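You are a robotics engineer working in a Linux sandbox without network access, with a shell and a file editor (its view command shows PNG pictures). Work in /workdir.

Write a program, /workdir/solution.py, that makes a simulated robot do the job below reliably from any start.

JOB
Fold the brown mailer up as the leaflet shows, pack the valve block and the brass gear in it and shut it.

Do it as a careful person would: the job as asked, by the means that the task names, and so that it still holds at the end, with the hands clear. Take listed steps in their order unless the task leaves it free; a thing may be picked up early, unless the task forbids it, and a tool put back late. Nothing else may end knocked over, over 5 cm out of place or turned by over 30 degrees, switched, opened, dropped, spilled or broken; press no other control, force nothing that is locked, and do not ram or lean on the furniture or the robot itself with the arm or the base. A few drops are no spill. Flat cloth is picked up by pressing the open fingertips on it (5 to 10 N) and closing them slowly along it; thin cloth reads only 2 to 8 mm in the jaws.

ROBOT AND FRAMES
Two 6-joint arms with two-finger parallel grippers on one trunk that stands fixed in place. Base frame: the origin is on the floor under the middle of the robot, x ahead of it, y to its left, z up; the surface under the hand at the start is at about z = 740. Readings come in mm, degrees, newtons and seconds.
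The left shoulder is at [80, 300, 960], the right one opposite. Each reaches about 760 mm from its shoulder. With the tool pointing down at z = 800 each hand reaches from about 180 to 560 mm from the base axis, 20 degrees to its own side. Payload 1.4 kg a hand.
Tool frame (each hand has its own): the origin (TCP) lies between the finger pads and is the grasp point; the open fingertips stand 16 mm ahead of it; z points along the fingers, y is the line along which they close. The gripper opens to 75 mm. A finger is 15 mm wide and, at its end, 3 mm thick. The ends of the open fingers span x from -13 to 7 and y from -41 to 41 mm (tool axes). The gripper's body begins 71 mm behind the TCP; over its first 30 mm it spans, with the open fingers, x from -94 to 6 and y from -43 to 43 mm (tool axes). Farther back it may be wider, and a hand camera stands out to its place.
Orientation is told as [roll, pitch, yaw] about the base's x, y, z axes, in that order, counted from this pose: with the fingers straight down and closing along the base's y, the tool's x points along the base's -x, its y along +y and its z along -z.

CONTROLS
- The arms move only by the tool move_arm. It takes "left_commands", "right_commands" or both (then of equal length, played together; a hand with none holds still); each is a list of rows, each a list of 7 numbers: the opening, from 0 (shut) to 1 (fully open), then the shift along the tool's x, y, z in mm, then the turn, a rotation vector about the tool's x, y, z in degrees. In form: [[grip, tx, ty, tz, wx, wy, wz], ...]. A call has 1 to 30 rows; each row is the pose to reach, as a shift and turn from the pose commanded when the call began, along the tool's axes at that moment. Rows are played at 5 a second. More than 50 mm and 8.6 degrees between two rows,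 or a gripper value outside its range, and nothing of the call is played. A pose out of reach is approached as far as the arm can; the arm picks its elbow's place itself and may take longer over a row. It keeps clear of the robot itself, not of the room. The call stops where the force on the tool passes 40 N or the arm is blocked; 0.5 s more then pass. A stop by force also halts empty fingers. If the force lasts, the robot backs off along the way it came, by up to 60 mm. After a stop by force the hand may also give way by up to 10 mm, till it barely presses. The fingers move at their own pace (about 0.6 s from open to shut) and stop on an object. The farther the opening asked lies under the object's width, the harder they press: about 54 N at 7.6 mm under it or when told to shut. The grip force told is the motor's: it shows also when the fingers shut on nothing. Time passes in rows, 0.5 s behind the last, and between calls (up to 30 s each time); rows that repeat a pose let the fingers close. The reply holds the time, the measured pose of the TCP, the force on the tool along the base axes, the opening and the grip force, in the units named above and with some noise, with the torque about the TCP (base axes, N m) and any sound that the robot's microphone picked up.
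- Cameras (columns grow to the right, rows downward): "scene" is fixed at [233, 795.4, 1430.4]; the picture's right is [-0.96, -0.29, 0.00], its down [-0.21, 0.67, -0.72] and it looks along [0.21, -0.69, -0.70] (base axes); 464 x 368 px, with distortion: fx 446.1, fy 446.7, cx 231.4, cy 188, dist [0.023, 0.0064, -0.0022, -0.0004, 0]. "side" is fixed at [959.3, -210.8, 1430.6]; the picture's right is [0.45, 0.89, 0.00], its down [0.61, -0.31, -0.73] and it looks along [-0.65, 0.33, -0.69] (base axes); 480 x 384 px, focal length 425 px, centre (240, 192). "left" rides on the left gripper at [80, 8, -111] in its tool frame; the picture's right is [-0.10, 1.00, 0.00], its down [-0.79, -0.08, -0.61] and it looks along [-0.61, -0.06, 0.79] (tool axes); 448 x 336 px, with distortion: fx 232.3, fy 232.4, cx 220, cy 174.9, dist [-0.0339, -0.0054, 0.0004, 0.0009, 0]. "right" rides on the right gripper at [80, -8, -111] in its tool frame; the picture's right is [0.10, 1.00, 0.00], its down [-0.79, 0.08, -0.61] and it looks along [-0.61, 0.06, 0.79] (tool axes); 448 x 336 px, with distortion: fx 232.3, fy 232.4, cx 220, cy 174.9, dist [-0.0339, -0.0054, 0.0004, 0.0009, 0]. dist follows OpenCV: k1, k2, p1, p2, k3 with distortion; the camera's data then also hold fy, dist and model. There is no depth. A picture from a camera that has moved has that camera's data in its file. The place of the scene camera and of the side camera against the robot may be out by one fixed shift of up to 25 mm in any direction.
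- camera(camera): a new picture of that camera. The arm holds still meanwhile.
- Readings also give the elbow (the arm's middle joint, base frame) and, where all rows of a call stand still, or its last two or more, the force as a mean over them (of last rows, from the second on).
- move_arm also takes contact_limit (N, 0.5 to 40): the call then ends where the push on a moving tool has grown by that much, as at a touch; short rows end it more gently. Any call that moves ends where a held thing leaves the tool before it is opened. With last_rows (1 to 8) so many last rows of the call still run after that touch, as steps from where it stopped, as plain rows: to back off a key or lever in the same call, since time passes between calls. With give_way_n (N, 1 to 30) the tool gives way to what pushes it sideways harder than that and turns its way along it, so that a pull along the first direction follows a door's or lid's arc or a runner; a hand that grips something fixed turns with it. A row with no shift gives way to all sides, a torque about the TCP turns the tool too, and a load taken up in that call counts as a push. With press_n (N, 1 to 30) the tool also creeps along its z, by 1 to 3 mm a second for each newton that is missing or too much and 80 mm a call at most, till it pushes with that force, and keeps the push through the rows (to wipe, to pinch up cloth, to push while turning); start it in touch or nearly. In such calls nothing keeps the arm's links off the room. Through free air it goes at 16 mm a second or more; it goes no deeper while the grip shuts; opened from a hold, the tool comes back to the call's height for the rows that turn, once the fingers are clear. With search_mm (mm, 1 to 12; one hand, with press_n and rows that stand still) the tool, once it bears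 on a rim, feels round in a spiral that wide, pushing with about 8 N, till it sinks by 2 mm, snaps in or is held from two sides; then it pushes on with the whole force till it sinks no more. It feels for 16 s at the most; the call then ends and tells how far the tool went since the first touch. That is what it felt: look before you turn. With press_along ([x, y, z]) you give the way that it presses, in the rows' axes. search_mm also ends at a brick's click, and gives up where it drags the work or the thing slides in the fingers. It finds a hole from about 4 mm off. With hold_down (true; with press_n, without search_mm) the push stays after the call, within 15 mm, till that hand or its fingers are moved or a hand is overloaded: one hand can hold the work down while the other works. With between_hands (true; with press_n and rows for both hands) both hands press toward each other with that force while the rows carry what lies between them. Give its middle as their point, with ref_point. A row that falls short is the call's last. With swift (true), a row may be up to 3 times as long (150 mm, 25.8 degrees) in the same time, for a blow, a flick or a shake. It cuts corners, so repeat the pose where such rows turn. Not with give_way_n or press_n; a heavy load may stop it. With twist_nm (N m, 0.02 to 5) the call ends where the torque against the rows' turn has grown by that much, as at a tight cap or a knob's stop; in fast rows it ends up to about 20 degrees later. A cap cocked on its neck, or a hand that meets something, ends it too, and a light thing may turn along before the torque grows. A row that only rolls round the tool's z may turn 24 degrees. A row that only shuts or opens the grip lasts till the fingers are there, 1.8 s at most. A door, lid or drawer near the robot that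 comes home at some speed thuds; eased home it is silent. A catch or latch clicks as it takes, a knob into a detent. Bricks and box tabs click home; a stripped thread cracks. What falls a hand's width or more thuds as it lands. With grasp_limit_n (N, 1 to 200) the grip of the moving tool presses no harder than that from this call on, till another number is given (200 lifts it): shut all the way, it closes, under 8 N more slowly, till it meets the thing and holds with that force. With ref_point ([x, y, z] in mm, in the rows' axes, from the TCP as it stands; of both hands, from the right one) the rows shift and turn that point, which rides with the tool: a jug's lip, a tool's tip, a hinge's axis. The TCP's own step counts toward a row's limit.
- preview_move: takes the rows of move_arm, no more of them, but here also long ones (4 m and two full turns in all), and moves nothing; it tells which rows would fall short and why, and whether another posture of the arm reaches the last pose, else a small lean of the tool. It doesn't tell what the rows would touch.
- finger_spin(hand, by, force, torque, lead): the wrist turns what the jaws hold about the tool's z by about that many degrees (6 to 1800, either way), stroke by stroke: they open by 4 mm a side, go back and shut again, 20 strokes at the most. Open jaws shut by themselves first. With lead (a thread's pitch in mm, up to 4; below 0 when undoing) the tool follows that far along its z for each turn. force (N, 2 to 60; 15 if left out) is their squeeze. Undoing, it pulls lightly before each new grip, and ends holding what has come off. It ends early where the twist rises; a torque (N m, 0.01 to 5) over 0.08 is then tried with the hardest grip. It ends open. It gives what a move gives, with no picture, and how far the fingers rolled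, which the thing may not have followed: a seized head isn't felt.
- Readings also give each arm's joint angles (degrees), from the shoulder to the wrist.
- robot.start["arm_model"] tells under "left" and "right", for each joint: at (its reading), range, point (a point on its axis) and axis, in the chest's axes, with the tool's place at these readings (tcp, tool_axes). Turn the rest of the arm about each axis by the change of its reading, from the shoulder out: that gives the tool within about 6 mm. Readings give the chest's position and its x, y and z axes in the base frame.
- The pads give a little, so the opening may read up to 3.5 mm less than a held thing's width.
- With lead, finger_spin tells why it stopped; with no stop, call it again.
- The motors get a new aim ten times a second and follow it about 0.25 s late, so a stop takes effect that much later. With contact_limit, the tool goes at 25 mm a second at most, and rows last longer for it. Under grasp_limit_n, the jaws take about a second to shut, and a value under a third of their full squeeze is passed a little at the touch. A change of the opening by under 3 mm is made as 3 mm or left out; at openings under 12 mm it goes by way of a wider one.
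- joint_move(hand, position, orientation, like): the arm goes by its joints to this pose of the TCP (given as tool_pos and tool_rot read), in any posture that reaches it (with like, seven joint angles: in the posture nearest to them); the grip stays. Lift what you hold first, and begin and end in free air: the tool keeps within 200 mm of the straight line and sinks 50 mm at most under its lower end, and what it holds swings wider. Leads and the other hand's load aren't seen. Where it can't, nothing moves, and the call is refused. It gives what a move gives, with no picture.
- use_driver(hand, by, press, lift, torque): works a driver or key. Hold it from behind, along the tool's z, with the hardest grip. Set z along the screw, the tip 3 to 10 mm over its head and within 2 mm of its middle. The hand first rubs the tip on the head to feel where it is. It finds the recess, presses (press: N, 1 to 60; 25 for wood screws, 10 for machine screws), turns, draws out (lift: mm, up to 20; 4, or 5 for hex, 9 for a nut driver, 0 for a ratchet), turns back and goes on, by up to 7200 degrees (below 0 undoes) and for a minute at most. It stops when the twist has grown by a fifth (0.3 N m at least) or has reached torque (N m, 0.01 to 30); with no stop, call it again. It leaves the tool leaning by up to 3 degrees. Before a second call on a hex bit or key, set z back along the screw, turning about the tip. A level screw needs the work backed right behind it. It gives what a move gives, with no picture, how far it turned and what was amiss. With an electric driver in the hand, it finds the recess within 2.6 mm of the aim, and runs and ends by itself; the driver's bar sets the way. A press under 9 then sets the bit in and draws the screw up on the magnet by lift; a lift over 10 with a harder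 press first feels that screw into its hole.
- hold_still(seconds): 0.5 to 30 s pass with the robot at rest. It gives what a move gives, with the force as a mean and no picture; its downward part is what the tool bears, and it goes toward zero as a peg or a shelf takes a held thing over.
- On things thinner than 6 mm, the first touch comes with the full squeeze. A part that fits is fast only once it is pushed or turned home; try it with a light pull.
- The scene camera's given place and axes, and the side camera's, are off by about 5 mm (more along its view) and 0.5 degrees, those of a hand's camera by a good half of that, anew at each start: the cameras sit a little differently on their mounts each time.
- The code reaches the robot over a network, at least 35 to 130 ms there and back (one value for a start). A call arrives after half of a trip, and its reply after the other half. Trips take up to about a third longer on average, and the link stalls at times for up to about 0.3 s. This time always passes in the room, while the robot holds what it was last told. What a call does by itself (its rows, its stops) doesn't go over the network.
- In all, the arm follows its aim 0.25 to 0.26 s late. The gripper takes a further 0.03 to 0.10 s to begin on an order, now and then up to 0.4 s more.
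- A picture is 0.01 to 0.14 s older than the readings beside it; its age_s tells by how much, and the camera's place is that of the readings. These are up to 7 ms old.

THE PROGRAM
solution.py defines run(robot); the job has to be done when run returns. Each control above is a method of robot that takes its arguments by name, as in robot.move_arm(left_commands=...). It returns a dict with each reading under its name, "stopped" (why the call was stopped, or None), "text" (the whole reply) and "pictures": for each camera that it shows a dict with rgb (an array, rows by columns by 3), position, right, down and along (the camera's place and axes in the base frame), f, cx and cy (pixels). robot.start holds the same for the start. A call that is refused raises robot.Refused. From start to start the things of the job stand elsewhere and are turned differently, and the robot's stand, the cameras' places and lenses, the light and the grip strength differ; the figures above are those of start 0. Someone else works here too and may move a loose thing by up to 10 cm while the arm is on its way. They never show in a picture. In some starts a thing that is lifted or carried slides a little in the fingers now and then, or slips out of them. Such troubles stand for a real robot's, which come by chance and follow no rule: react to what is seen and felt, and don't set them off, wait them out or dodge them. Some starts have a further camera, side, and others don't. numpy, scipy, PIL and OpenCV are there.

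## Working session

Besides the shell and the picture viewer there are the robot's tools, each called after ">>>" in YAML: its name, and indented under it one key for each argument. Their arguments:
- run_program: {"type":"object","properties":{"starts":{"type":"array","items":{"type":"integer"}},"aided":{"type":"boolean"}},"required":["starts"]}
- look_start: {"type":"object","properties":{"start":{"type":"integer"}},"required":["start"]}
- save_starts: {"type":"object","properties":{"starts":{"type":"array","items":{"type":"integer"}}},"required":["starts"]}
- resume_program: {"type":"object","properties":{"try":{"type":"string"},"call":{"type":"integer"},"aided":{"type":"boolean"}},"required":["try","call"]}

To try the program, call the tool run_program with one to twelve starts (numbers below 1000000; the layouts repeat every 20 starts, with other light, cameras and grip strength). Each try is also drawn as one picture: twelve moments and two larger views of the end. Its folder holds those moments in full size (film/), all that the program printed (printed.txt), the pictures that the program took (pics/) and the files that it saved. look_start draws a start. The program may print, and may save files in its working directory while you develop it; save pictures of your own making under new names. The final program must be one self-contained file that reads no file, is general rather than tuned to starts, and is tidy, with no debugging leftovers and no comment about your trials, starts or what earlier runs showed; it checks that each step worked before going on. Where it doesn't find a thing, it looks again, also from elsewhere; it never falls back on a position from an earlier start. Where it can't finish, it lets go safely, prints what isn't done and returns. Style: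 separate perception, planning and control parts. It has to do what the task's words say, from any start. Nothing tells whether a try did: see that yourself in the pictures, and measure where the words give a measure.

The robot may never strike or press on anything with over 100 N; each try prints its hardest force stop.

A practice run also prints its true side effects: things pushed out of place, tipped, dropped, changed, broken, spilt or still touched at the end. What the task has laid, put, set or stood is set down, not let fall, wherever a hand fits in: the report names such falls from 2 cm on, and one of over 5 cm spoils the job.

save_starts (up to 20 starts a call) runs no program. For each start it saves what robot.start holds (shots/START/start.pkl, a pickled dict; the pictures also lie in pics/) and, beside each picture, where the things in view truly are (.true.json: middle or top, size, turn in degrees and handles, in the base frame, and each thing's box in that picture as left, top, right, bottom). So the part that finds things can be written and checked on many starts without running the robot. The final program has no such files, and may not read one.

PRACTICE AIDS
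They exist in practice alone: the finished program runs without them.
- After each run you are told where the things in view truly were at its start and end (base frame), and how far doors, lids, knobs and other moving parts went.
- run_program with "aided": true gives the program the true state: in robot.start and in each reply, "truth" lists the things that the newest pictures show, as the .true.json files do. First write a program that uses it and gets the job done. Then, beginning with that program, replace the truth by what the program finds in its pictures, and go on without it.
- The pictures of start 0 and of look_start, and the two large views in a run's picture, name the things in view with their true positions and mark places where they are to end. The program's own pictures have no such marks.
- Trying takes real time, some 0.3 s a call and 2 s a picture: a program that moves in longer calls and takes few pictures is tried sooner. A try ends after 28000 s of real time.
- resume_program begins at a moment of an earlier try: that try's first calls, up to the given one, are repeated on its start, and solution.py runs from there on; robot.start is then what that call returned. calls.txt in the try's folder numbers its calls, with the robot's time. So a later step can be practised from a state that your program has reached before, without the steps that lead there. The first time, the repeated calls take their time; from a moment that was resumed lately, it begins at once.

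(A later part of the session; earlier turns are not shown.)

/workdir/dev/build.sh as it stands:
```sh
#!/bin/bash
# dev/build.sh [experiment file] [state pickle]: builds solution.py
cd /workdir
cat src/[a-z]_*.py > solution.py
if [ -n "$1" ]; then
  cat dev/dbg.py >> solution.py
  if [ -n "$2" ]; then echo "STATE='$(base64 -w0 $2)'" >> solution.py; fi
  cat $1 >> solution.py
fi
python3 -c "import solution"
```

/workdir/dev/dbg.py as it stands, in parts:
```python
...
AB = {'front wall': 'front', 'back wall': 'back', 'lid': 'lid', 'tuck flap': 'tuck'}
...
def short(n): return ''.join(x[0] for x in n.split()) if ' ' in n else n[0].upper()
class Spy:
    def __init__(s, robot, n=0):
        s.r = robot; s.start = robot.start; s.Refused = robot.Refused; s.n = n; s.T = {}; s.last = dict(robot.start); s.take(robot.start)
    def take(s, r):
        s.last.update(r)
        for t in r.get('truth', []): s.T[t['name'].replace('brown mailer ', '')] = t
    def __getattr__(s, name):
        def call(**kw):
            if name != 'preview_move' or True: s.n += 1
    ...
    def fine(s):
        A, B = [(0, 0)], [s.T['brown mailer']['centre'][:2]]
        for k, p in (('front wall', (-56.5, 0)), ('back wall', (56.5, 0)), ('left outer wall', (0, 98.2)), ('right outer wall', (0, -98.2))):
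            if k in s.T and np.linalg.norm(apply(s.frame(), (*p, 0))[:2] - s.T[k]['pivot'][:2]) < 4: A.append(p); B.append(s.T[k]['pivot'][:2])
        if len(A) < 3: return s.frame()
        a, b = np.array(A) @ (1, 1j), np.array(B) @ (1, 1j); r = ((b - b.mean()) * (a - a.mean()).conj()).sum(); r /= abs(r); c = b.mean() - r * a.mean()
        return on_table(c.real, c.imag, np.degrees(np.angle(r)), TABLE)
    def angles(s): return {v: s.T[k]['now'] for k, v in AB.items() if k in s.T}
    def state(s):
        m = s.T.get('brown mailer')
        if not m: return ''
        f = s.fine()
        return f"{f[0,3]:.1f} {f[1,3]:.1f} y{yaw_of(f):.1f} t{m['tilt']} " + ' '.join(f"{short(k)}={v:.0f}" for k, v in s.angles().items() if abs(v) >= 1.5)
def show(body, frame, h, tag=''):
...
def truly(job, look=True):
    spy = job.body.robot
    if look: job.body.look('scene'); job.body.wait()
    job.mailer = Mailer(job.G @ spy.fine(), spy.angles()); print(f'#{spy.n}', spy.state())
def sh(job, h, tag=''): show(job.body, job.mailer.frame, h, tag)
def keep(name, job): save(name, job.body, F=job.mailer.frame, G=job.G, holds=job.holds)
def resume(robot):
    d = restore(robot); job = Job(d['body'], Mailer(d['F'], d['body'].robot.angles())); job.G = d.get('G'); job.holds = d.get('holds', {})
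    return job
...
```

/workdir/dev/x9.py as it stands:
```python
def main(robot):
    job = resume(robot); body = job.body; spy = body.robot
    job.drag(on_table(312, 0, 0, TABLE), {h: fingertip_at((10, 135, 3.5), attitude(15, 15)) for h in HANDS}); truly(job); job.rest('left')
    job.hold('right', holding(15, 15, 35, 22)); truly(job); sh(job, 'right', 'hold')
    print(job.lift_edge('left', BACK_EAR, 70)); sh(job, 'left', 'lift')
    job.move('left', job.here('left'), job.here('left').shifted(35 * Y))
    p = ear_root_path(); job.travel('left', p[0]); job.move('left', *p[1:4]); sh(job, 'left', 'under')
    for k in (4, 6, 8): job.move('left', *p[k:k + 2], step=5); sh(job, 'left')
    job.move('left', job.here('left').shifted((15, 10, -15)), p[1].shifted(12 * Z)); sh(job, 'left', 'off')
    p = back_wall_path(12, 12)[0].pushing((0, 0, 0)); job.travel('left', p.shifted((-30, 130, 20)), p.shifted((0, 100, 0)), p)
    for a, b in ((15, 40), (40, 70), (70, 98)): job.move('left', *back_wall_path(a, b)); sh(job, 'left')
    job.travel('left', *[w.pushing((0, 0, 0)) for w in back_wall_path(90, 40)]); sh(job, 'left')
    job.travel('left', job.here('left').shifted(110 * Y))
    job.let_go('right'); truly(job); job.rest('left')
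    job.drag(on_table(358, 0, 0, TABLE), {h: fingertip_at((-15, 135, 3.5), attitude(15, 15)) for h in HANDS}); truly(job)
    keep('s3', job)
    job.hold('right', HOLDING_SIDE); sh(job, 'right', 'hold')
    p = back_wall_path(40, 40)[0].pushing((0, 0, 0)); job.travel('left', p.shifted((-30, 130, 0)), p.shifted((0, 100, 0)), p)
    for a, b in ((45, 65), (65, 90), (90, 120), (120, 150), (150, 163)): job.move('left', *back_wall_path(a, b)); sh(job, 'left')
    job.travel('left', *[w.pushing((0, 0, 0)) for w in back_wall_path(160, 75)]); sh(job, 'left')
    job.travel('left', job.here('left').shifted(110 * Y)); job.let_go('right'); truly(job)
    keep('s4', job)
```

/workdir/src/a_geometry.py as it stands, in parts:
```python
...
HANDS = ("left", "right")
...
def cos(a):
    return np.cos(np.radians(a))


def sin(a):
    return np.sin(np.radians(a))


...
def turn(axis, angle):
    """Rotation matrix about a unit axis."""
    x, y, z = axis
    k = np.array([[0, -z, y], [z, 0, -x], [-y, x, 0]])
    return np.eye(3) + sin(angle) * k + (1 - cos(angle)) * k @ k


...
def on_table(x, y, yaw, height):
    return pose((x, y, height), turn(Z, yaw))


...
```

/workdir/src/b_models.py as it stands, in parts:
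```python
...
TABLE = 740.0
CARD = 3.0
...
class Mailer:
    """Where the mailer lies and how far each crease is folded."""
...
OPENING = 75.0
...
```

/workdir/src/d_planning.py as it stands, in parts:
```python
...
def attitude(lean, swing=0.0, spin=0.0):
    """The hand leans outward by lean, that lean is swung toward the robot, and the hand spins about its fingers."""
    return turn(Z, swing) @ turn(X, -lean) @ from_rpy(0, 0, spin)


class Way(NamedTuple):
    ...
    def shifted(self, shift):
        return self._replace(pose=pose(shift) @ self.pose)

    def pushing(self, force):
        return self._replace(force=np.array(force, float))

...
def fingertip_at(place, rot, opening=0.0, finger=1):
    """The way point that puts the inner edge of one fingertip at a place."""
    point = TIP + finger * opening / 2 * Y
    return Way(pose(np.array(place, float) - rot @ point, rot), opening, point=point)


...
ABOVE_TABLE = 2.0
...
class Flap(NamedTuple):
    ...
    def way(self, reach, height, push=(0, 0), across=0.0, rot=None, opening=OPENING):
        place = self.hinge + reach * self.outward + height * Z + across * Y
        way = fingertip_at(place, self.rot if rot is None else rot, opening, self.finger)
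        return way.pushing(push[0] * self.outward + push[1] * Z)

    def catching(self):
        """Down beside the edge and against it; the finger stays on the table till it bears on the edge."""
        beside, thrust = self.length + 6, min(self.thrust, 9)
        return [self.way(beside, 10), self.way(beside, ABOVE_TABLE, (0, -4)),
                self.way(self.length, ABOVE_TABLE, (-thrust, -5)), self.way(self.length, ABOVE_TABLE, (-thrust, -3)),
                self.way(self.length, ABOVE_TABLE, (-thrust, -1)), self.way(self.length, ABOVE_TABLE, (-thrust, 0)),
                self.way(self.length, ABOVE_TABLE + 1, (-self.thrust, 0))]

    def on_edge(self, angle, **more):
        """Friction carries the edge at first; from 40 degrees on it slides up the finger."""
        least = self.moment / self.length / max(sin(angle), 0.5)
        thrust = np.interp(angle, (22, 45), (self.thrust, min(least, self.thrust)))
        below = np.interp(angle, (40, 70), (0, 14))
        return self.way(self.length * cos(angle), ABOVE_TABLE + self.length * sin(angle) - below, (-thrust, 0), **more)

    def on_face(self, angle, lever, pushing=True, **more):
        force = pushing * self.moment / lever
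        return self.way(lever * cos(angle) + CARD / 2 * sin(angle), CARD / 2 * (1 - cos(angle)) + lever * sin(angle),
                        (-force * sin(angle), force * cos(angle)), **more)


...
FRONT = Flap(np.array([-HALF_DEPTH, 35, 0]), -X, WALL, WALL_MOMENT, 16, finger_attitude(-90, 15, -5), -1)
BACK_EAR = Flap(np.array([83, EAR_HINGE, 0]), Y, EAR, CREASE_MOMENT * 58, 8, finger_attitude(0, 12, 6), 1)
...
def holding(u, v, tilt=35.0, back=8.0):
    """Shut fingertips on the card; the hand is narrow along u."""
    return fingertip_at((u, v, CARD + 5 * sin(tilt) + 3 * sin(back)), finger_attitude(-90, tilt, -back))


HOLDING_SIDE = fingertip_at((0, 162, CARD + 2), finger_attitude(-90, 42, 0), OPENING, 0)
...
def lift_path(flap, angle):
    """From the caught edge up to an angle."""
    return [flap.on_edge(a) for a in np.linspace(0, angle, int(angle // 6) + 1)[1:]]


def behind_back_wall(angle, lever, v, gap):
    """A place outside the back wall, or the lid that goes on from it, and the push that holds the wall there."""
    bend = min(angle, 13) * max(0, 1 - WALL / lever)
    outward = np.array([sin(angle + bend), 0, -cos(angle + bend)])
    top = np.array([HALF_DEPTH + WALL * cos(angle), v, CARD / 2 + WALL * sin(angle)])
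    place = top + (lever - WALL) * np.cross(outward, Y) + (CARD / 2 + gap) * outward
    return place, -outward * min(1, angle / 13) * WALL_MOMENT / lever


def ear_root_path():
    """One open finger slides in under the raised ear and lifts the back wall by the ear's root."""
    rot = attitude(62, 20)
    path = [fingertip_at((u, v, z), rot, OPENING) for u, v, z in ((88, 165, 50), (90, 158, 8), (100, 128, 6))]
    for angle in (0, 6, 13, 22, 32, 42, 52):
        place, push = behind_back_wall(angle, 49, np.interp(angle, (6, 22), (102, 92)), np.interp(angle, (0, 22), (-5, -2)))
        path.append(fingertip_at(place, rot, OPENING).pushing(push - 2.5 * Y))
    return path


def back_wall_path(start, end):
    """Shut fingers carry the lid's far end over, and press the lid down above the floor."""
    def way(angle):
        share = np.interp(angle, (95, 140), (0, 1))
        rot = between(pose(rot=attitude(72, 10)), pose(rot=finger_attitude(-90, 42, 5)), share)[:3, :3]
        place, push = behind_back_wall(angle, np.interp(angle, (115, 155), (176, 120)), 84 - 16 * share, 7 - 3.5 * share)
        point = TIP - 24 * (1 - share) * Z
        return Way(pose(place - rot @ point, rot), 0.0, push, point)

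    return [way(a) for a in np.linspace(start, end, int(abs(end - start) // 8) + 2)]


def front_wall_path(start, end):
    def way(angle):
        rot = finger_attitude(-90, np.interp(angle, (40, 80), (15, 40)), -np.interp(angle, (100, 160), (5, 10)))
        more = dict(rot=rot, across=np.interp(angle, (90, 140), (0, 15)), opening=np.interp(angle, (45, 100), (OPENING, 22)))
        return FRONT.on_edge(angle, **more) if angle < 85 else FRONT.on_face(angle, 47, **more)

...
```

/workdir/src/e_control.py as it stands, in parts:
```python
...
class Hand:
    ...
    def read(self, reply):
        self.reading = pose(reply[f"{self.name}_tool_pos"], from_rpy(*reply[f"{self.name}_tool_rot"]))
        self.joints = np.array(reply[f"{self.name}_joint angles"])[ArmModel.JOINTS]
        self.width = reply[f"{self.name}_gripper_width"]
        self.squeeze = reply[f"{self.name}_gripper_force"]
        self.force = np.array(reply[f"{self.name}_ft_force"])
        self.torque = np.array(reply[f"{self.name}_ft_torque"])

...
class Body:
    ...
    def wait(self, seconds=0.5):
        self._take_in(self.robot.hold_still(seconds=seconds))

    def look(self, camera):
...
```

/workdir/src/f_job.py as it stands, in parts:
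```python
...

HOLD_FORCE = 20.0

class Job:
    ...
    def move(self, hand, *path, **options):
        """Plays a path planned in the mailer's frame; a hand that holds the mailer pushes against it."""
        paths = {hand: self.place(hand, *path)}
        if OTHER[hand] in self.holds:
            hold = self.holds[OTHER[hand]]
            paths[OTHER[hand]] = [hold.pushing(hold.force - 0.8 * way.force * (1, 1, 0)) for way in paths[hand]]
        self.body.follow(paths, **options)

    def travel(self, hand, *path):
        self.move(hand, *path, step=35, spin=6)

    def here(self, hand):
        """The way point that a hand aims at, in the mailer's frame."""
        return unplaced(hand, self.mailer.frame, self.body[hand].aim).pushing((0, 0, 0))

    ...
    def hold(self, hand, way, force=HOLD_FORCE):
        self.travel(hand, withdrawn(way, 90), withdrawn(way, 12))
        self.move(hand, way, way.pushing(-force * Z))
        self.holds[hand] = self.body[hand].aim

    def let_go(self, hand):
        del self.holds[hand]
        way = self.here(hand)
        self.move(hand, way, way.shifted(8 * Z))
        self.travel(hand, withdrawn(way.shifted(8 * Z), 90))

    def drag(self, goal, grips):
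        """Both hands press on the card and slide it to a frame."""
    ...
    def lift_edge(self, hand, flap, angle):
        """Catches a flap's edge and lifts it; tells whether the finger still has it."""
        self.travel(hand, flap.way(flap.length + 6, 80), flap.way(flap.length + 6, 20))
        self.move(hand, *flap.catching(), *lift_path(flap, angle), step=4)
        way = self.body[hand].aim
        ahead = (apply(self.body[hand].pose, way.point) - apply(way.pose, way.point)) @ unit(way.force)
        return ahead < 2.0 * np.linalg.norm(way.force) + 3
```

```bash
cd /workdir && python3 - <<'EOF'
s=open('src/d_planning.py').read()
s=s.replace("""        least = self.moment / self.length / max(sin(angle), 0.5)
        thrust = np.interp(angle, (22, 45), (self.thrust, min(least, self.thrust)))
        below = np.interp(angle, (40, 70), (0, 14))
""","""        least = self.moment / self.length / max(sin(angle) - 0.6 * max(cos(angle), 0), 0.45)
        thrust = np.interp(angle, (22, 45), (self.thrust, min(least, self.thrust)))
        below = np.interp(angle, (35, 55, 65, 95), (0, 3, 4, 14))
""")
s=s.replace("""    rot = attitude(62, 20)
    path = [fingertip_at((u, v, z), rot, OPENING) for u, v, z in ((88, 165, 50), (90, 158, 8), (100, 128, 6))]
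    for angle in (0, 6, 13, 22, 32, 42, 52):
        place, push = behind_back_wall(angle, 49, np.interp(angle, (6, 22), (102, 92)), np.interp(angle, (0, 22), (-5, -2)))
        path.append(fingertip_at(place, rot, OPENING).pushing(push - 2.5 * Y))
    return path
""","""    rot = attitude(58, 10)
    path = [fingertip_at((u, v, z), rot, OPENING) for u, v, z in ((95, 165, 60), (98, 148, 10), (104, 112, 6))]
    path.append(fingertip_at((106, 99, 3), rot, OPENING).pushing((0, -7, -2)))
    for angle in (0, 6, 13, 22, 32, 42, 52):
        place, push = behind_back_wall(angle, 49.5, 98, np.interp(angle, (0, 22), (-3, -1)))
        path.append(fingertip_at(place, rot, OPENING).pushing(push - 7 * Y))
    return path
""")
open('src/d_planning.py','w').write(s)
s=open('dev/x9.py').read()
s=s.replace("BACK_EAR, 70","BACK_EAR, 92").replace("""for k in (4, 6, 8): job.move('left', *p[k:k + 2], step=5); sh(job, 'left')""","""for k in (4, 6, 8, 10): job.move('left', *p[k:k + 2], step=5); sh(job, 'left')
    if spy.angles()['back'] < 30: return""")
s=s.replace("    job.hold('right', holding(15, 15, 35, 22));","    keep('s2', job)\n    job.hold('right', holding(15, 15, 35, 22));")
open('dev/x9.py','w').write(s)
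EOF
dev/build.sh dev/x9.py runs/029_start17/s2.pkl
```

```text
(no output)
```

>>> resume_program:
  try: "029_start17"
  call: 60
  aided: true

```text
start 17: the program ran to its end; ended at 122 s after 16 calls; force stops 1, the hardest at 40 N; side effects: mailer is still touched; mailer left back ear is still touched; picture: runs/036_start17/film.png
truly, at the start (base frame, mm): brown mailer middle [379.0, 4.0, 741.0], turned -98.0 degrees; valve block middle [484.0, 325.0, 748.0], turned -75.0 degrees; brown mailer inside top [383.0, 3.0, 743.0], turned -98.0 degrees; brass gear middle [558.0, -288.0, 748.0], turned 89.0 degrees; brown mailer right inner wall middle [351.0, -194.0, 741.0], turned to 0.0 degrees (shut 90.0, open 0.0); brown mailer left inner wall middle [406.0, 201.0, 741.0], turned to 0.0 degrees (shut 90.0, open 0.0); brown mailer right wall top middle [356.0, -160.0, 741.0], turned to 0.0 degrees (shut 90.0, open 0.0); brown mailer left wall top middle [402.0, 167.0, 741.0], turned to 0.0 degrees (shut 90.0, open 0.0); brown mailer right outer wall middle [360.0, -125.0, 741.0], turned to -0.0 degrees (shut 90.0, open 0.0); brown mailer right front ear middle [276.0, -103.0, 741.0], turned to -0.0 degrees (shut 90.0, open 0.0); brown mailer left front ear middle [310.0, 135.0, 741.0], turned to -0.0 degrees (shut 90.0, open 0.0)
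truly, at the end (base frame, mm): brown mailer middle [317.0, 0.0, 741.0], turned -92.0 degrees; valve block middle [484.0, 325.0, 748.0], turned -75.0 degrees; brown mailer inside top [321.0, 0.0, 743.0], turned -92.0 degrees; brass gear middle [558.0, -288.0, 748.0], turned 89.0 degrees; brown mailer left back ear middle [407.0, 112.0, 756.0], turned to 35.9 degrees (shut 90.0, open 0.0); brown mailer back wall middle [405.0, -3.0, 742.0], turned to 0.5 degrees (shut 90.0, open 0.0); brown mailer left lid wing middle [495.0, 105.0, 743.0], turned to 0.0 degrees (shut 90.0, open 0.0); brown mailer front wall middle [229.0, 3.0, 742.0], turned to 0.0 degrees (shut 90.0, open 0.0); brown mailer right outer wall middle [313.0, -130.0, 742.0], turned to 0.0 degrees (shut 90.0, open 0.0); brown mailer left outer wall middle [321.0, 130.0, 742.0], turned to 0.0 degrees (shut 90.0, open 0.0); brown mailer right back ear middle [400.0, -123.0, 742.0], turned to 0.0 degrees (shut 90.0, open 0.0); brown mailer lid middle [491.0, -6.0, 743.0], turned to -0.1 degrees (shut 90.0, open 0.0); brown mailer left wall top middle [322.0, 165.0, 742.0], turned to 0.2 degrees (shut 90.0, open 0.0); brown mailer right front ear middle [227.0, -117.0, 742.0], turned to 0.0 degrees (shut 90.0, open 0.0); brown mailer right wall top middle [312.0, -165.0, 742.0], turned to 0.2 degrees (shut 90.0, open 0.0); brown mailer left inner wall middle [323.0, 199.0, 742.0], turned to 0.0 degrees (shut 90.0, open 0.0)
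truly, parts that move: brown mailer right inner wall turns from 90 (shut) to 0 (open) degrees: 0 at the start, 0 to 0 on the way, 0 at the end; brown mailer left inner wall turns from 90 (shut) to 0 (open) degrees: 0 at the start, 0 to 0 on the way, 0 at the end; brown mailer right wall top turns from 90 (shut) to 0 (open) degrees: 0 at the start, 0 to 0.2 on the way, 0.2 at the end; brown mailer left wall top turns from 90 (shut) to 0 (open) degrees: 0 at the start, 0 to 0.2 on the way, 0.2 at the end; brown mailer right outer wall turns from 90 (shut) to 0 (open) degrees: -0 at the start, -0 to -0 on the way, 0 at the end; brown mailer right front ear turns from 90 (shut) to 0 (open) degrees: -0 at the start, -0 to -0 on the way, 0 at the end; brown mailer left front ear turns from 90 (shut) to 0 (open) degrees: -0 at the start, -0 to -0 on the way, 0 at the end; brown mailer right back ear turns from 90 (shut) to 0 (open) degrees: 0 at the start, 0 to 0 on the way, 0 at the end
#65 315.1 -0.3 y-1.7 t0 
SAVED s2 66
#70 315.2 -0.4 y-1.7 t0 
#70 hold r tip=7.5 -23.6 -3.5 err=-7.4 -8.6 -10.5 P=2.3 3.3 -23.9 |F|=25 w=0/39 | 315.2 -0.4 y-1.7 t0 
True
#73 lift l tip=78.8 113.2 47.8 err=-4.2 20.0 6.8 P=3.6 -8.6 -13.0 |F|=16 w=75/0 | 315.2 0.0 y-1.8 t0 lbe=66
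#76 EXTRA {'stops so far': '1, the hardest at 40 N'} stopped in row 12 (right hand): the force on the tool passed its limit at 40 N (the readings are from after the stop); the commanded pose is now the measured one
h(job, 'left', 'under')
                                                   ~~~~~~~~^^^^^^^^^^^^^^^^^
  File "solution.py", line 761, in move
    self.body.follow(paths, **options)
    ~~~~~~~~~~~~~~~~^^^^^^^^^^^^^^^^^^
  File "solution.py", line 707, in follow
    self._send(self.robot.move_arm, paths, **arguments, **options)
    ~~~~~~~~~~^^^^^^^^^^^^^^^^^^^^^^^^^^^^^^^^^^^^^^^^^^^^^^^^^^^^
  File "solution.py", line 693, in _send
    raise Trouble(f"a move did not get through ({reason})")
sol.Trouble: a move did not get through (stopped in row 12 (right hand): the force on the tool passed its limit at 40 N (the readings are from after the stop); the commanded pose is now the measured one)
```

```bash
cd /workdir
python3 - <<'EOF'
s=open('src/d_planning.py').read()
a=s.index('    def on_edge'); b=s.index('    def on_face')
s=s[:a]+'''    def on_edge(self, angle, share=1.0):
        """The fingertip bears on the edge, along the flap; friction carries the flap."""
        along, across = share * self.thrust, share * min(1, angle / 13) * self.moment / self.length
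        push = -along * cos(angle) - across * sin(angle), across * cos(angle) - along * sin(angle)
        return self.way(self.length * cos(angle), ABOVE_TABLE + self.length * sin(angle), push)

    def on_pad(self, angle, pushing=True, **more):
        """The edge of the raised flap lies against the finger's pad."""
        across = pushing * self.moment / self.length
        along = np.interp(angle, (25, 60), (1.2, 0)) * across
        push = -along * cos(angle) - across * sin(angle), across * cos(angle) - along * sin(angle)
        return self.way(self.length * cos(angle) + CARD / 2 * sin(angle), self.length * sin(angle) - 13, push, **more)

'''+s[b:]
s=s.replace('''    return [flap.on_edge(a) for a in np.linspace(0, angle, int(angle // 6) + 1)[1:]]
''','''    return [flap.on_edge(a) for a in np.linspace(0, angle, int(angle // 6) + 1)[1:]]


def sprung_back(angle):
    """Where a crease comes to rest after it was folded to an angle."""
    return 0.57 * (angle - 12)


def release_path(flap, angle):
    """Back down to where the flap rests, and off its edge."""
    rest = sprung_back(angle)
    back = [flap.on_edge(a, share) for a, share in zip(np.linspace(angle, rest, 4), (0.7, 0.5, 0.3, 0))]
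    return back + [back[-1].shifted(10 * flap.outward + 3 * Z)]
''')
a=s.index('def ear_root_path'); b=s.index('def back_wall_path')
s=s[:a]+'''def ear_root_path():
    """One open finger slides in under the raised ear, wedges it up and lifts the back wall by the ear's root."""
    flat, steep, thrust = attitude(62, 10), attitude(38, 5), np.array([0, -6, 0])
    path = [fingertip_at((u, v, z), flat, OPENING) for u, v, z in ((95, 165, 50), (97, 152, 9), (104, 112, 5))]
    path += [fingertip_at((106, v, 3), rot, OPENING).pushing(thrust * k) for v, rot, k in ((103, flat, 0.5), (98, steep, 1))]
    for angle in (0, 6, 13, 22, 32, 42, 52):
        place, push = behind_back_wall(angle, 49.5, 98, -3)
        path.append(fingertip_at(place, turn(Y, -0.8 * angle) @ steep, OPENING).pushing(push + thrust))
    return path


'''+s[b:]
open('src/d_planning.py','w').write(s)
s=open('src/f_job.py').read()
s=s.replace("HOLD_FORCE = 20.0","HOLD_FORCE = 18.0").replace("0.8 * way.force","0.6 * way.force")
s=s.replace("""        return ahead < 2.0 * np.linalg.norm(way.force) + 3
""","""        self.move(hand, *release_path(flap, angle))
        return ahead
""")
open('src/f_job.py','w').write(s)
EOF
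cat > dev/x9.py <<'EOF'
def main(robot):
    job = resume(robot); body = job.body; spy = body.robot
    job.hold('right', holding(15, 15, 35, 22)); truly(job); sh(job, 'right', 'hold')
    print(job.lift_edge('left', BACK_EAR, 58)); sh(job, 'left', 'lift'); sh(job, 'right')
    p = ear_root_path(); job.travel('left', p[0]); job.move('left', *p[1:4]); sh(job, 'left', 'under'); sh(job, 'right')
    for k in (4, 6, 8, 10): job.move('left', *p[k:k + 2], step=5); sh(job, 'left')
    sh(job, 'right')
    if spy.angles()['back'] < 30: return
    job.move('left', *[w.pushing(0.5 * w.force) for w in p[-2:-4:-1]], p[-4].pushing((0, 0, 0)).shifted(15 * Y)); job.travel('left', job.here('left').shifted((0, 70, 20))); sh(job, 'left', 'off')
    p = back_wall_path(12, 12)[0].pushing((0, 0, 0)); job.travel('left', p.shifted((-30, 130, 20)), p.shifted((0, 100, 0)), p)
    for a, b in ((15, 40), (40, 70), (70, 98)): job.move('left', *back_wall_path(a, b)); sh(job, 'left')
    job.travel('left', *[w.pushing((0, 0, 0)) for w in back_wall_path(90, 40)]); sh(job, 'left')
    job.travel('left', job.here('left').shifted(110 * Y))
    job.let_go('right'); truly(job); job.rest('left')
    job.drag(on_table(358, 0, 0, TABLE), {h: fingertip_at((-15, 135, 3.5), attitude(15, 15)) for h in HANDS}); truly(job)
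    keep('s3', job)
    job.hold('right', HOLDING_SIDE); sh(job, 'right', 'hold')
    p = back_wall_path(40, 40)[0].pushing((0, 0, 0)); job.travel('left', p.shifted((-30, 130, 0)), p.shifted((0, 100, 0)), p)
    for a, b in ((45, 65), (65, 90), (90, 120), (120, 150), (150, 163)): job.move('left', *back_wall_path(a, b)); sh(job, 'left')
    job.travel('left', *[w.pushing((0, 0, 0)) for w in back_wall_path(160, 75)]); sh(job, 'left')
    job.travel('left', job.here('left').shifted(110 * Y)); job.let_go('right'); truly(job)
    keep('s4', job)
EOF
dev/build.sh dev/x9.py runs/036_start17/s2.pkl
```

```text
(no output)
```

>>> resume_program:
  try: "036_start17"
  call: 66
  aided: true

```text
start 17: the program ran to its end; ended at 200 s after 45 calls; force stops 0; side effects: none; picture: runs/037_start17/film.png
truly, at the start (base frame, mm): brown mailer middle [379.0, 4.0, 741.0], turned -98.0 degrees; valve block middle [484.0, 325.0, 748.0], turned -75.0 degrees; brown mailer inside top [383.0, 3.0, 743.0], turned -98.0 degrees; brass gear middle [558.0, -288.0, 748.0], turned 89.0 degrees; brown mailer right inner wall middle [351.0, -194.0, 741.0], turned to 0.0 degrees (shut 90.0, open 0.0); brown mailer left inner wall middle [406.0, 201.0, 741.0], turned to 0.0 degrees (shut 90.0, open 0.0); brown mailer right wall top middle [356.0, -160.0, 741.0], turned to 0.0 degrees (shut 90.0, open 0.0); brown mailer left wall top middle [402.0, 167.0, 741.0], turned to 0.0 degrees (shut 90.0, open 0.0); brown mailer right outer wall middle [360.0, -125.0, 741.0], turned to -0.0 degrees (shut 90.0, open 0.0); brown mailer right front ear middle [276.0, -103.0, 741.0], turned to -0.0 degrees (shut 90.0, open 0.0); brown mailer left front ear middle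 [310.0, 135.0, 741.0], turned to -0.0 degrees (shut 90.0, open 0.0)
truly, at the end (base frame, mm): brown mailer middle [368.0, -1.0, 742.0], turned -91.0 degrees; valve block middle [484.0, 325.0, 748.0], turned -75.0 degrees; brown mailer inside top [372.0, -1.0, 743.0], turned -91.0 degrees; brass gear middle [558.0, -288.0, 748.0], turned 89.0 degrees; brown mailer right inner wall middle [366.0, -200.0, 742.0], turned to 0.2 degrees (shut 90.0, open 0.0); brown mailer right wall top middle [366.0, -165.0, 742.0], turned to -0.1 degrees (shut 90.0, open 0.0); brown mailer right outer wall middle [366.0, -131.0, 742.0], turned to 0.0 degrees (shut 90.0, open 0.0); brown mailer left lid wing middle [521.0, 108.0, 812.0], turned to 0.0 degrees (shut 90.0, open 0.0); brown mailer right back ear middle [447.0, -122.0, 760.0], turned to 0.0 degrees (shut 90.0, open 0.0); brown mailer left back ear middle [443.0, 116.0, 769.0], turned to 27.1 degrees (shut 90.0, open 0.0); brown mailer right front ear middle [280.0, -119.0, 742.0], turned to 0.2 degrees (shut 90.0, open 0.0); brown mailer left inner wall middle [371.0, 199.0, 742.0], turned to -0.0 degrees (shut 90.0, open 0.0); brown mailer left wall top middle [370.0, 164.0, 742.0], turned to 0.2 degrees (shut 90.0, open 0.0); brown mailer right lid wing middle [518.0, -113.0, 812.0], turned to 0.0 degrees (shut 90.0, open 0.0); brown mailer left outer wall middle [370.0, 129.0, 742.0], turned to 0.0 degrees (shut 90.0, open 0.0); brown mailer lid middle [519.0, -3.0, 812.0], turned to -0.2 degrees (shut 90.0, open 0.0)
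truly, parts that move: brown mailer right inner wall turns from 90 (shut) to 0 (open) degrees: 0 at the start, 0 to 0.2 on the way, 0.2 at the end; brown mailer left inner wall turns from 90 (shut) to 0 (open) degrees: 0 at the start, 0 to 0 on the way, -0 at the end; brown mailer right wall top turns from 90 (shut) to 0 (open) degrees: 0 at the start, -0.2 to 0.2 on the way, -0.1 at the end; brown mailer left wall top turns from 90 (shut) to 0 (open) degrees: 0 at the start, 0 to 0.2 on the way, 0.2 at the end; brown mailer right outer wall turns from 90 (shut) to 0 (open) degrees: -0 at the start, -0 to -0 on the way, 0 at the end; brown mailer right front ear turns from 90 (shut) to 0 (open) degrees: -0 at the start, -0 to 0.3 on the way, 0.2 at the end; brown mailer left front ear turns from 90 (shut) to 0 (open) degrees: -0 at the start, -0 to -0 on the way, 0 at the end; brown mailer right back ear turns from 90 (shut) to 0 (open) degrees: 0 at the start, 0 to 0 on the way, 0 at the end
r=-6.0 -6.6 -8.3 P=2.2 3.9 -23.1 |F|=24 w=0/39 | 315.2 0.0 y-1.8 t0 
2.5281868575706943
#73 lift l tip=83.8 150.9 26.8 err=0.8 -0.7 -1.2 P=-3.0 1.7 1.3 |F|=5 w=75/0 | 315.6 0.0 y-1.6 t0 lbe=27
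#73  r tip=10.0 -23.2 -2.1 err=-4.9 -7.9 -9.1 P=2.7 3.4 -23.3 |F|=24 w=0/39 | 315.6 0.0 y-1.6 t0 lbe=27
#75 under l tip=102.0 101.1 3.3 err=-4.0 -1.9 0.3 P=1.9 -1.6 -0.6 |F|=3 w=75/0 | 315.8 0.0 y-1.8 t0 lbe=31
#75  r tip=9.8 -21.2 -0.5 err=-5.2 -5.9 -7.5 P=5.8 5.4 -24.9 |F|=27 w=0/40 | 315.8 0.0 y-1.8 t0 lbe=31
#76  l tip=109.4 91.9 3.8 err=3.4 -6.1 0.8 P=-0.5 -2.8 4.1 |F|=5 w=75/0 | 318.0 0.0 y-3.0 t0 B=2 lbe=52
#77  l tip=105.5 91.4 18.8 err=1.1 -6.6 4.7 P=-5.5 -4.3 9.7 |F|=13 w=75/0 | 318.0 0.0 y-3.0 t0 B=20 lbe=53
#78  l tip=96.2 91.9 32.9 err=-1.5 -6.1 3.9 P=-5.9 -5.9 7.2 |F|=12 w=75/0 | 318.0 0.0 y-3.0 t0 B=40 lbe=54
#79  l tip=81.9 92.6 43.6 err=-3.9 -5.4 2.2 P=-5.2 -6.4 1.4 |F|=10 w=75/0 | 318.0 0.0 y-3.0 t0 B=62 lbe=54
#79  r tip=14.2 -19.9 1.8 err=-0.7 -4.6 -5.2 P=8.8 8.4 -27.8 |F|=30 w=0/40 | 318.0 0.0 y-3.0 t0 B=62 lbe=54
#81 off l tip=104.3 182.7 41.1 err=2.5 -0.3 -0.3 P=-0.1 -0.1 1.9 |F|=2 w=75/0 | 318.0 0.0 y-3.0 t0 B=24 lbe=27
#83  l tip=183.6 84.2 120.2 err=-2.6 0.2 -0.6 P=-4.0 -1.0 3.3 |F|=5 w=0/39 | 318.0 0.0 y-3.0 t0 B=44 L=4 lbe=27
#84  l tip=107.5 84.7 168.4 err=-1.6 0.7 -1.2 P=-4.6 -1.9 3.4 |F|=6 w=0/40 | 318.0 0.0 y-3.0 t0 B=72 L=8 lbe=27
#85  l tip=30.7 83.1 173.9 err=6.9 0.2 -0.8 P=-8.2 3.6 1.1 |F|=9 w=0/39 | 318.0 0.2 y-2.9 t0 B=95 L=10 T=-9 lbe=27
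#86  l tip=187.1 84.2 121.1 err=0.9 0.2 0.2 P=-3.4 0.7 -1.6 |F|=4 w=0/39 | 318.0 0.2 y-2.9 t0 B=46 lbe=27
#91 318.8 1.0 y-3.0 t0 B=42 lbe=27
#97 367.4 -0.6 y-0.3 t0 B=39 lbe=27
SAVED s3 97
#99 hold r tip=-5.5 -164.3 0.2 err=-5.5 -2.3 -4.8 P=-0.4 2.4 -22.9 |F|=27 w=75/0 | 367.6 -0.6 y-0.3 t0 B=39 lbe=27
#101  l tip=119.6 82.4 163.5 err=-3.9 -1.6 -1.0 P=-4.4 -0.0 1.9 |F|=5 w=0/39 | 367.6 -0.6 y-0.3 t0 B=37 lbe=27
#102  l tip=43.2 83.7 175.2 err=-5.2 -0.3 -2.3 P=-3.0 -0.6 1.2 |F|=3 w=0/40 | 367.8 -0.6 y-0.6 t0 B=37 lbe=27
#103  l tip=-42.0 76.2 142.6 err=-6.6 1.1 -0.9 P=-3.6 0.4 1.3 |F|=4 w=0/40 | 367.8 -0.6 y-0.6 t0 B=37 lbe=27
#104  l tip=-63.8 74.0 58.5 err=-9.0 6.0 -4.5 P=-0.4 -0.7 -2.3 |F|=2 w=0/40 | 367.8 -0.6 y-0.6 t0 B=37 lbe=27
#105  l tip=-65.0 74.3 30.7 err=-6.2 6.3 -4.7 P=1.9 -0.7 -1.3 |F|=2 w=0/39 | 368.0 -0.6 y-0.6 t0 B=37 lbe=27
#106  l tip=95.0 84.7 174.1 err=0.8 0.7 0.5 P=3.4 -0.4 -0.3 |F|=4 w=0/40 | 368.2 -0.6 y-0.6 t0 B=37 lbe=27
#111 368.2 -0.6 y-0.6 t0 B=37 lbe=27
SAVED s4 111
```

```bash
cd /workdir && cat > dev/x9.py <<'EOF'
def main(robot):
    job = resume(robot); body = job.body; spy = body.robot
    job.hold('right', HOLDING_SIDE); truly(job); sh(job, 'right', 'hold')
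    p = back_wall_path(25, 25)[0].pushing((0, 0, 0)); job.travel('left', p.shifted((-30, 130, 0)), p.shifted((0, 100, 0)), p)
    for a, b in ((28, 50), (50, 65), (65, 90), (90, 120), (120, 150), (150, 163)): job.move('left', *back_wall_path(a, b)); sh(job, 'left')
    job.travel('left', *[w.pushing((0, 0, 0)) for w in back_wall_path(160, 70)]); sh(job, 'left')
    job.travel('left', job.here('left').shifted(110 * Y)); job.let_go('right'); truly(job)
    keep('s4', job)
    for k in range(3): body.wait(10); print(spy.state())
EOF
dev/build.sh dev/x9.py runs/037_start17/s3.pkl
```

```text
(no output)
```

>>> resume_program:
  try: "037_start17"
  call: 97
  aided: true

```text
start 17: the program ran to its end; ended at 235 s after 20 calls; force stops 0; side effects: none; picture: runs/038_start17/film.png
truly, at the start (base frame, mm): brown mailer middle [379.0, 4.0, 741.0], turned -98.0 degrees; valve block middle [484.0, 325.0, 748.0], turned -75.0 degrees; brown mailer inside top [383.0, 3.0, 743.0], turned -98.0 degrees; brass gear middle [558.0, -288.0, 748.0], turned 89.0 degrees; brown mailer right inner wall middle [351.0, -194.0, 741.0], turned to 0.0 degrees (shut 90.0, open 0.0); brown mailer left inner wall middle [406.0, 201.0, 741.0], turned to 0.0 degrees (shut 90.0, open 0.0); brown mailer right wall top middle [356.0, -160.0, 741.0], turned to 0.0 degrees (shut 90.0, open 0.0); brown mailer left wall top middle [402.0, 167.0, 741.0], turned to 0.0 degrees (shut 90.0, open 0.0); brown mailer right outer wall middle [360.0, -125.0, 741.0], turned to -0.0 degrees (shut 90.0, open 0.0); brown mailer right front ear middle [276.0, -103.0, 741.0], turned to -0.0 degrees (shut 90.0, open 0.0); brown mailer left front ear middle [310.0, 135.0,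 741.0], turned to -0.0 degrees (shut 90.0, open 0.0)
truly, at the end (base frame, mm): brown mailer middle [368.0, 0.0, 742.0], turned -91.0 degrees; valve block middle [484.0, 325.0, 748.0], turned -75.0 degrees; brown mailer inside top [372.0, 0.0, 743.0], turned -91.0 degrees; brass gear middle [558.0, -288.0, 748.0], turned 89.0 degrees; brown mailer right inner wall middle [366.0, -199.0, 742.0], turned to 0.5 degrees (shut 90.0, open 0.0); brown mailer left lid wing middle [427.0, 110.0, 857.0], turned to 0.0 degrees (shut 90.0, open 0.0); brown mailer right wall top middle [367.0, -164.0, 742.0], turned to -0.5 degrees (shut 90.0, open 0.0); brown mailer right lid wing middle [425.0, -110.0, 858.0], turned to -1.1 degrees (shut 90.0, open 0.0); brown mailer right outer wall middle [367.0, -130.0, 742.0], turned to 0.0 degrees (shut 90.0, open 0.0); brown mailer right back ear middle [430.0, -120.0, 771.0], turned to -1.1 degrees (shut 90.0, open 0.0); brown mailer left back ear middle [430.0, 120.0, 771.0], turned to 4.8 degrees (shut 90.0, open 0.0); brown mailer right front ear middle [280.0, -119.0, 742.0], turned to 1.4 degrees (shut 90.0, open 0.0); brown mailer left inner wall middle [371.0, 200.0, 743.0], turned to 1.3 degrees (shut 90.0, open 0.0); brown mailer tuck flap middle [409.0, 0.0, 938.0], turned to -1.1 degrees (shut 90.0, open 0.0); brown mailer lid middle [426.0, 0.0, 857.0], turned to 23.1 degrees (shut 90.0, open 0.0); brown mailer left wall top middle [370.0, 165.0, 742.0], turned to 1.2 degrees (shut 90.0, open 0.0)
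truly, parts that move: brown mailer right inner wall turns from 90 (shut) to 0 (open) degrees: 0 at the start, 0 to 0.6 on the way, 0.5 at the end; brown mailer left inner wall turns from 90 (shut) to 0 (open) degrees: 0 at the start, 0 to 1.3 on the way, 1.3 at the end; brown mailer right wall top turns from 90 (shut) to 0 (open) degrees: 0 at the start, -0.5 to 0.2 on the way, -0.5 at the end; brown mailer left wall top turns from 90 (shut) to 0 (open) degrees: 0 at the start, 0 to 1.2 on the way, 1.2 at the end; brown mailer right outer wall turns from 90 (shut) to 0 (open) degrees: -0 at the start, -0 to 1.4 on the way, 0 at the end; brown mailer right front ear turns from 90 (shut) to 0 (open) degrees: -0 at the start, -0 to 1.4 on the way, 1.4 at the end; brown mailer left front ear turns from 90 (shut) to 0 (open) degrees: -0 at the start, -0 to -0 on the way, 0 at the end; brown mailer right back ear turns from 90 (shut) to 0 (open) degrees: 0 at the start, -7.1 to 0 on the way, -1.1 at the end
#101 367.8 -0.4 y-0.6 t0 B=39 lbe=27
#101 hold r tip=-6.1 -165.9 -0.2 err=-6.3 -3.7 -5.2 P=-0.2 4.1 -24.2 |F|=28 w=75/0 | 367.8 -0.4 y-0.6 t0 B=39 lbe=27
#103  l tip=161.9 82.5 140.9 err=-1.6 -1.5 -0.7 P=-6.5 -1.1 1.6 |F|=6 w=0/39 | 367.8 -0.4 y-0.6 t0 B=55 lbe=27
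#104  l tip=121.1 83.8 163.1 err=-2.5 -0.2 -1.3 P=-5.8 -0.6 2.4 |F|=6 w=0/39 | 367.8 -0.4 y-0.6 t0 B=69 L=3 lbe=27
#105  l tip=46.5 83.8 174.8 err=-2.0 -0.2 -2.7 P=-4.3 -1.2 2.3 |F|=5 w=0/40 | 367.8 -0.4 y-0.6 t1 B=92 L=6 lbe=27 rw=-2
#106  l tip=-40.3 75.7 142.2 err=-4.9 0.6 -1.3 P=-4.4 0.6 -0.2 |F|=4 w=0/39 | 367.6 -0.2 y-0.3 t2 B=92 L=10 lbe=12 lo=-6
#107  l tip=-63.0 69.0 62.2 err=-8.2 1.0 -0.8 P=0.5 -0.8 -5.4 |F|=5 w=0/39 | 367.6 -0.2 y-0.3 t0 B=92 L=30 lbe=12 rbe=-4
#108  l tip=-64.8 69.1 33.6 err=-6.0 1.1 -1.9 P=0.5 0.8 -4.6 |F|=5 w=0/39 | 367.6 -0.2 y-0.3 t0 B=92 L=50 lbe=12 rbe=-7
#109  l tip=110.1 82.9 170.1 err=1.0 -1.1 0.4 P=3.4 -0.3 0.3 |F|=4 w=0/40 | 367.6 0.0 y-0.5 t0 B=79 L=23 lbe=5
#114 368.0 0.2 y-0.3 t0 B=79 L=23 lbe=5
SAVED s4 114
368.0 0.2 y-0.3 t0 B=79 L=23 lbe=5
368.0 0.2 y-0.3 t0 B=79 L=23 lbe=5
368.0 0.2 y-0.3 t0 B=79 L=23 lbe=5
```

```bash
cd /workdir
python3 - <<'EOF'
s=open('dev/dbg.py').read()
s=s.replace("""        for t in r.get('truth', []): s.T[t['name'].replace('brown mailer ', '')] = t
""","""        for t in r.get('truth', []): s.T[t['name'].replace('brown mailer ', '')] = t
        if 'truth' in r: s.fresh = {AB.get(t['name'].replace('brown mailer ', '')) for t in r['truth']}
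""").replace("""f"{short(k)}={v:.0f}" for""","""f"{short(k)}={v:.0f}{'' if k in s.fresh else '?'}" for""").replace("s.T = {}; s.last","s.T = {}; s.fresh = set(); s.last")
open('dev/dbg.py','w').write(s)
s=open('src/d_planning.py').read()
s=s.replace("FRONT.on_edge(angle, **more) if angle < 85 else FRONT.on_face(angle, 47, **more)","FRONT.on_pad(angle, **more) if angle < 85 else FRONT.on_face(angle, 48, **more)")
s=s.replace("np.interp(angle, (115, 155), (176, 120))","np.interp(angle, (100, 120, 140), (176, 120, 70))").replace("share = np.interp(angle, (95, 140), (0, 1))","share = np.interp(angle, (85, 120), (0, 1))")
open('src/d_planning.py','w').write(s)
EOF
cat > dev/x9.py <<'EOF'
def main(robot):
    job = resume(robot); body = job.body; spy = body.robot
    job.rest('left'); job.hold('right', holding(22, 25, 35, 0)); truly(job); sh(job, 'right', 'hold')
    print(job.lift_edge('left', FRONT, 52)); sh(job, 'left', 'lift'); sh(job, 'right')
    w = front_wall_path(24, 24)[0].pushing((0, 0, 0)); job.move('left', w.shifted(-10 * X), w)
    for a, b in ((24, 50), (50, 80), (80, 100), (100, 120), (120, 130), (130, 140), (140, 150), (150, 160), (160, 168)): job.move('left', *front_wall_path(a, b)); sh(job, 'left', b)
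    body.look('left'); body.look('side'); sh(job, 'left'); body.look('scene')
    job.move('left', *[w.pushing((0, 0, 0)) for w in front_wall_path(160, 85)]); job.travel('left', job.here('left').shifted((-10, 0, 0)), job.here('left').shifted((-10, 20, 60))); sh(job, 'left')
EOF
dev/build.sh dev/x9.py runs/037_start17/s3.pkl
```

```text
(no output)
```

>>> resume_program:
  try: "037_start17"
  call: 97
  aided: true

```text
start 17: the program ran to its end; ended at 181 s after 7 calls; force stops 1, the hardest at 40 N; side effects: mailer is still touched; picture: runs/039_start17/film.png
truly, at the start (base frame, mm): brown mailer middle [379.0, 4.0, 741.0], turned -98.0 degrees; valve block middle [484.0, 325.0, 748.0], turned -75.0 degrees; brown mailer inside top [383.0, 3.0, 743.0], turned -98.0 degrees; brass gear middle [558.0, -288.0, 748.0], turned 89.0 degrees; brown mailer right inner wall middle [351.0, -194.0, 741.0], turned to 0.0 degrees (shut 90.0, open 0.0); brown mailer left inner wall middle [406.0, 201.0, 741.0], turned to 0.0 degrees (shut 90.0, open 0.0); brown mailer right wall top middle [356.0, -160.0, 741.0], turned to 0.0 degrees (shut 90.0, open 0.0); brown mailer left wall top middle [402.0, 167.0, 741.0], turned to 0.0 degrees (shut 90.0, open 0.0); brown mailer right outer wall middle [360.0, -125.0, 741.0], turned to -0.0 degrees (shut 90.0, open 0.0); brown mailer right front ear middle [276.0, -103.0, 741.0], turned to -0.0 degrees (shut 90.0, open 0.0); brown mailer left front ear middle [310.0, 135.0, 741.0], turned to -0.0 degrees (shut 90.0, open 0.0)
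truly, at the end (base frame, mm): brown mailer middle [377.0, 0.0, 741.0], turned -94.0 degrees; valve block middle [484.0, 325.0, 748.0], turned -75.0 degrees; brown mailer inside top [381.0, 0.0, 743.0], turned -94.0 degrees; brass gear middle [558.0, -288.0, 748.0], turned 89.0 degrees; brown mailer front wall middle [290.0, 6.0, 742.0], turned to 1.2 degrees (shut 90.0, open 0.0); brown mailer back wall middle [458.0, -6.0, 761.0], turned to 38.6 degrees (shut 90.0, open 0.0); brown mailer left front ear middle [299.0, 126.0, 742.0], turned to 0.0 degrees (shut 90.0, open 0.0); brown mailer right outer wall middle [368.0, -130.0, 742.0], turned to 0.2 degrees (shut 90.0, open 0.0); brown mailer right back ear middle [449.0, -125.0, 760.0], turned to 0.0 degrees (shut 90.0, open 0.0); brown mailer left outer wall middle [387.0, 130.0, 742.0], turned to 0.1 degrees (shut 90.0, open 0.0); brown mailer right wall top middle [366.0, -164.0, 742.0], turned to 0.2 degrees (shut 90.0, open 0.0); brown mailer right front ear middle [282.0, -114.0, 742.0], turned to 0.0 degrees (shut 90.0, open 0.0); brown mailer lid middle [526.0, -11.0, 815.0], turned to 0.0 degrees (shut 90.0, open 0.0); brown mailer left wall top middle [389.0, 164.0, 742.0], turned to 0.2 degrees (shut 90.0, open 0.0); brown mailer right lid wing middle [518.0, -121.0, 815.0], turned to 0.0 degrees (shut 90.0, open 0.0); brown mailer right inner wall middle [363.0, -199.0, 742.0], turned to -0.0 degrees (shut 90.0, open 0.0)
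truly, parts that move: brown mailer right inner wall turns from 90 (shut) to 0 (open) degrees: 0 at the start, 0 to 0 on the way, -0 at the end; brown mailer left inner wall turns from 90 (shut) to 0 (open) degrees: 0 at the start, 0 to 0 on the way, 0 at the end; brown mailer right wall top turns from 90 (shut) to 0 (open) degrees: 0 at the start, 0 to 0.2 on the way, 0.2 at the end; brown mailer left wall top turns from 90 (shut) to 0 (open) degrees: 0 at the start, 0 to 0.2 on the way, 0.2 at the end; brown mailer right outer wall turns from 90 (shut) to 0 (open) degrees: -0 at the start, -0 to 0.2 on the way, 0.2 at the end; brown mailer right front ear turns from 90 (shut) to 0 (open) degrees: -0 at the start, -0 to -0 on the way, 0 at the end; brown mailer left front ear turns from 90 (shut) to 0 (open) degrees: -0 at the start, -0 to -0 on the way, 0 at the end; brown mailer left outer wall turns from 90 (shut) to 0 (open) degrees: 0 at the start, 0 to 0.1 on the way, 0.1 at the end
#102 367.4 -0.6 y-0.3 t0 B=39 lbe=27
#102 hold r tip=15.8 -31.4 -3.2 err=-6.2 -6.4 -9.1 P=0.7 3.1 -24.9 |F|=27 w=0/40 | 367.4 -0.6 y-0.3 t0 B=39 lbe=27
#104 EXTRA {'stops so far': '1, the hardest at 40 N'} stopped in row 15 (right hand): the force on the tool passed its limit at 40 N (the readings are from after the stop); the commanded pose is now the measured one
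(flap, angle), step=4)
    ~~~~~~~~~^^^^^^^^^^^^^^^^^^^^^^^^^^^^^^^^^^^^^^^^^^^^^^^^^^^^^^^^^
  File "solution.py", line 779, in move
    self.body.follow(paths, **options)
    ~~~~~~~~~~~~~~~~^^^^^^^^^^^^^^^^^^
  File "solution.py", line 725, in follow
    self._send(self.robot.move_arm, paths, **arguments, **options)
    ~~~~~~~~~~^^^^^^^^^^^^^^^^^^^^^^^^^^^^^^^^^^^^^^^^^^^^^^^^^^^^
  File "solution.py", line 711, in _send
    raise Trouble(f"a move did not get through ({reason})")
<run_path>.Trouble: a move did not get through (stopped in row 15 (right hand): the force on the tool passed its limit at 40 N (the readings are from after the stop); the commanded pose is now the measured one)
```

```bash
cd /workdir && sed -i 's/0.6 \* way.force/0.85 * way.force/' src/f_job.py && cat > dev/x9.py <<'EOF'
def main(robot):
    job = resume(robot); body = job.body; spy = body.robot
    job.rest('left'); job.hold('right', holding(22, 15, 25, -15), 16); truly(job); sh(job, 'right', 'hold')
    for thrust in (9, 11, 13):
        flap = FRONT._replace(thrust=thrust); job.mailer = Mailer(job.G @ spy.fine())
        job.travel('left', flap.way(flap.length + 6, 40), flap.way(flap.length + 6, 20))
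        job.move('left', *flap.catching(), step=4); sh(job, 'left', thrust); sh(job, 'right')
        job.move('left', *lift_path(flap, 52), step=4); sh(job, 'left'); sh(job, 'right'); a = spy.angles()['front']
        job.move('left', *release_path(flap, 52))
        if a > 30: break
    job.let_go('right'); job.hold('right', holding(25, 25, 35, 0), 16); truly(job); keep('s5', job)
    w = front_wall_path(24, 24)[0].pushing((0, 0, 0)); job.move('left', w.shifted(-10 * X), w)
    for a, b in ((24, 50), (50, 80), (80, 100), (100, 120), (120, 130), (130, 140), (140, 150), (150, 160), (160, 168)): job.move('left', *front_wall_path(a, b)); sh(job, 'left', b)
    body.look('left'); body.look('side'); sh(job, 'left'); body.look('scene')
    job.move('left', *[w.pushing((0, 0, 0)) for w in front_wall_path(160, 85)]); job.travel('left', job.here('left').shifted((-10, 0, 0)), job.here('left').shifted((-10, 20, 60))); sh(job, 'left')
EOF
dev/build.sh dev/x9.py runs/037_start17/s3.pkl
```

```text
(no output)
```

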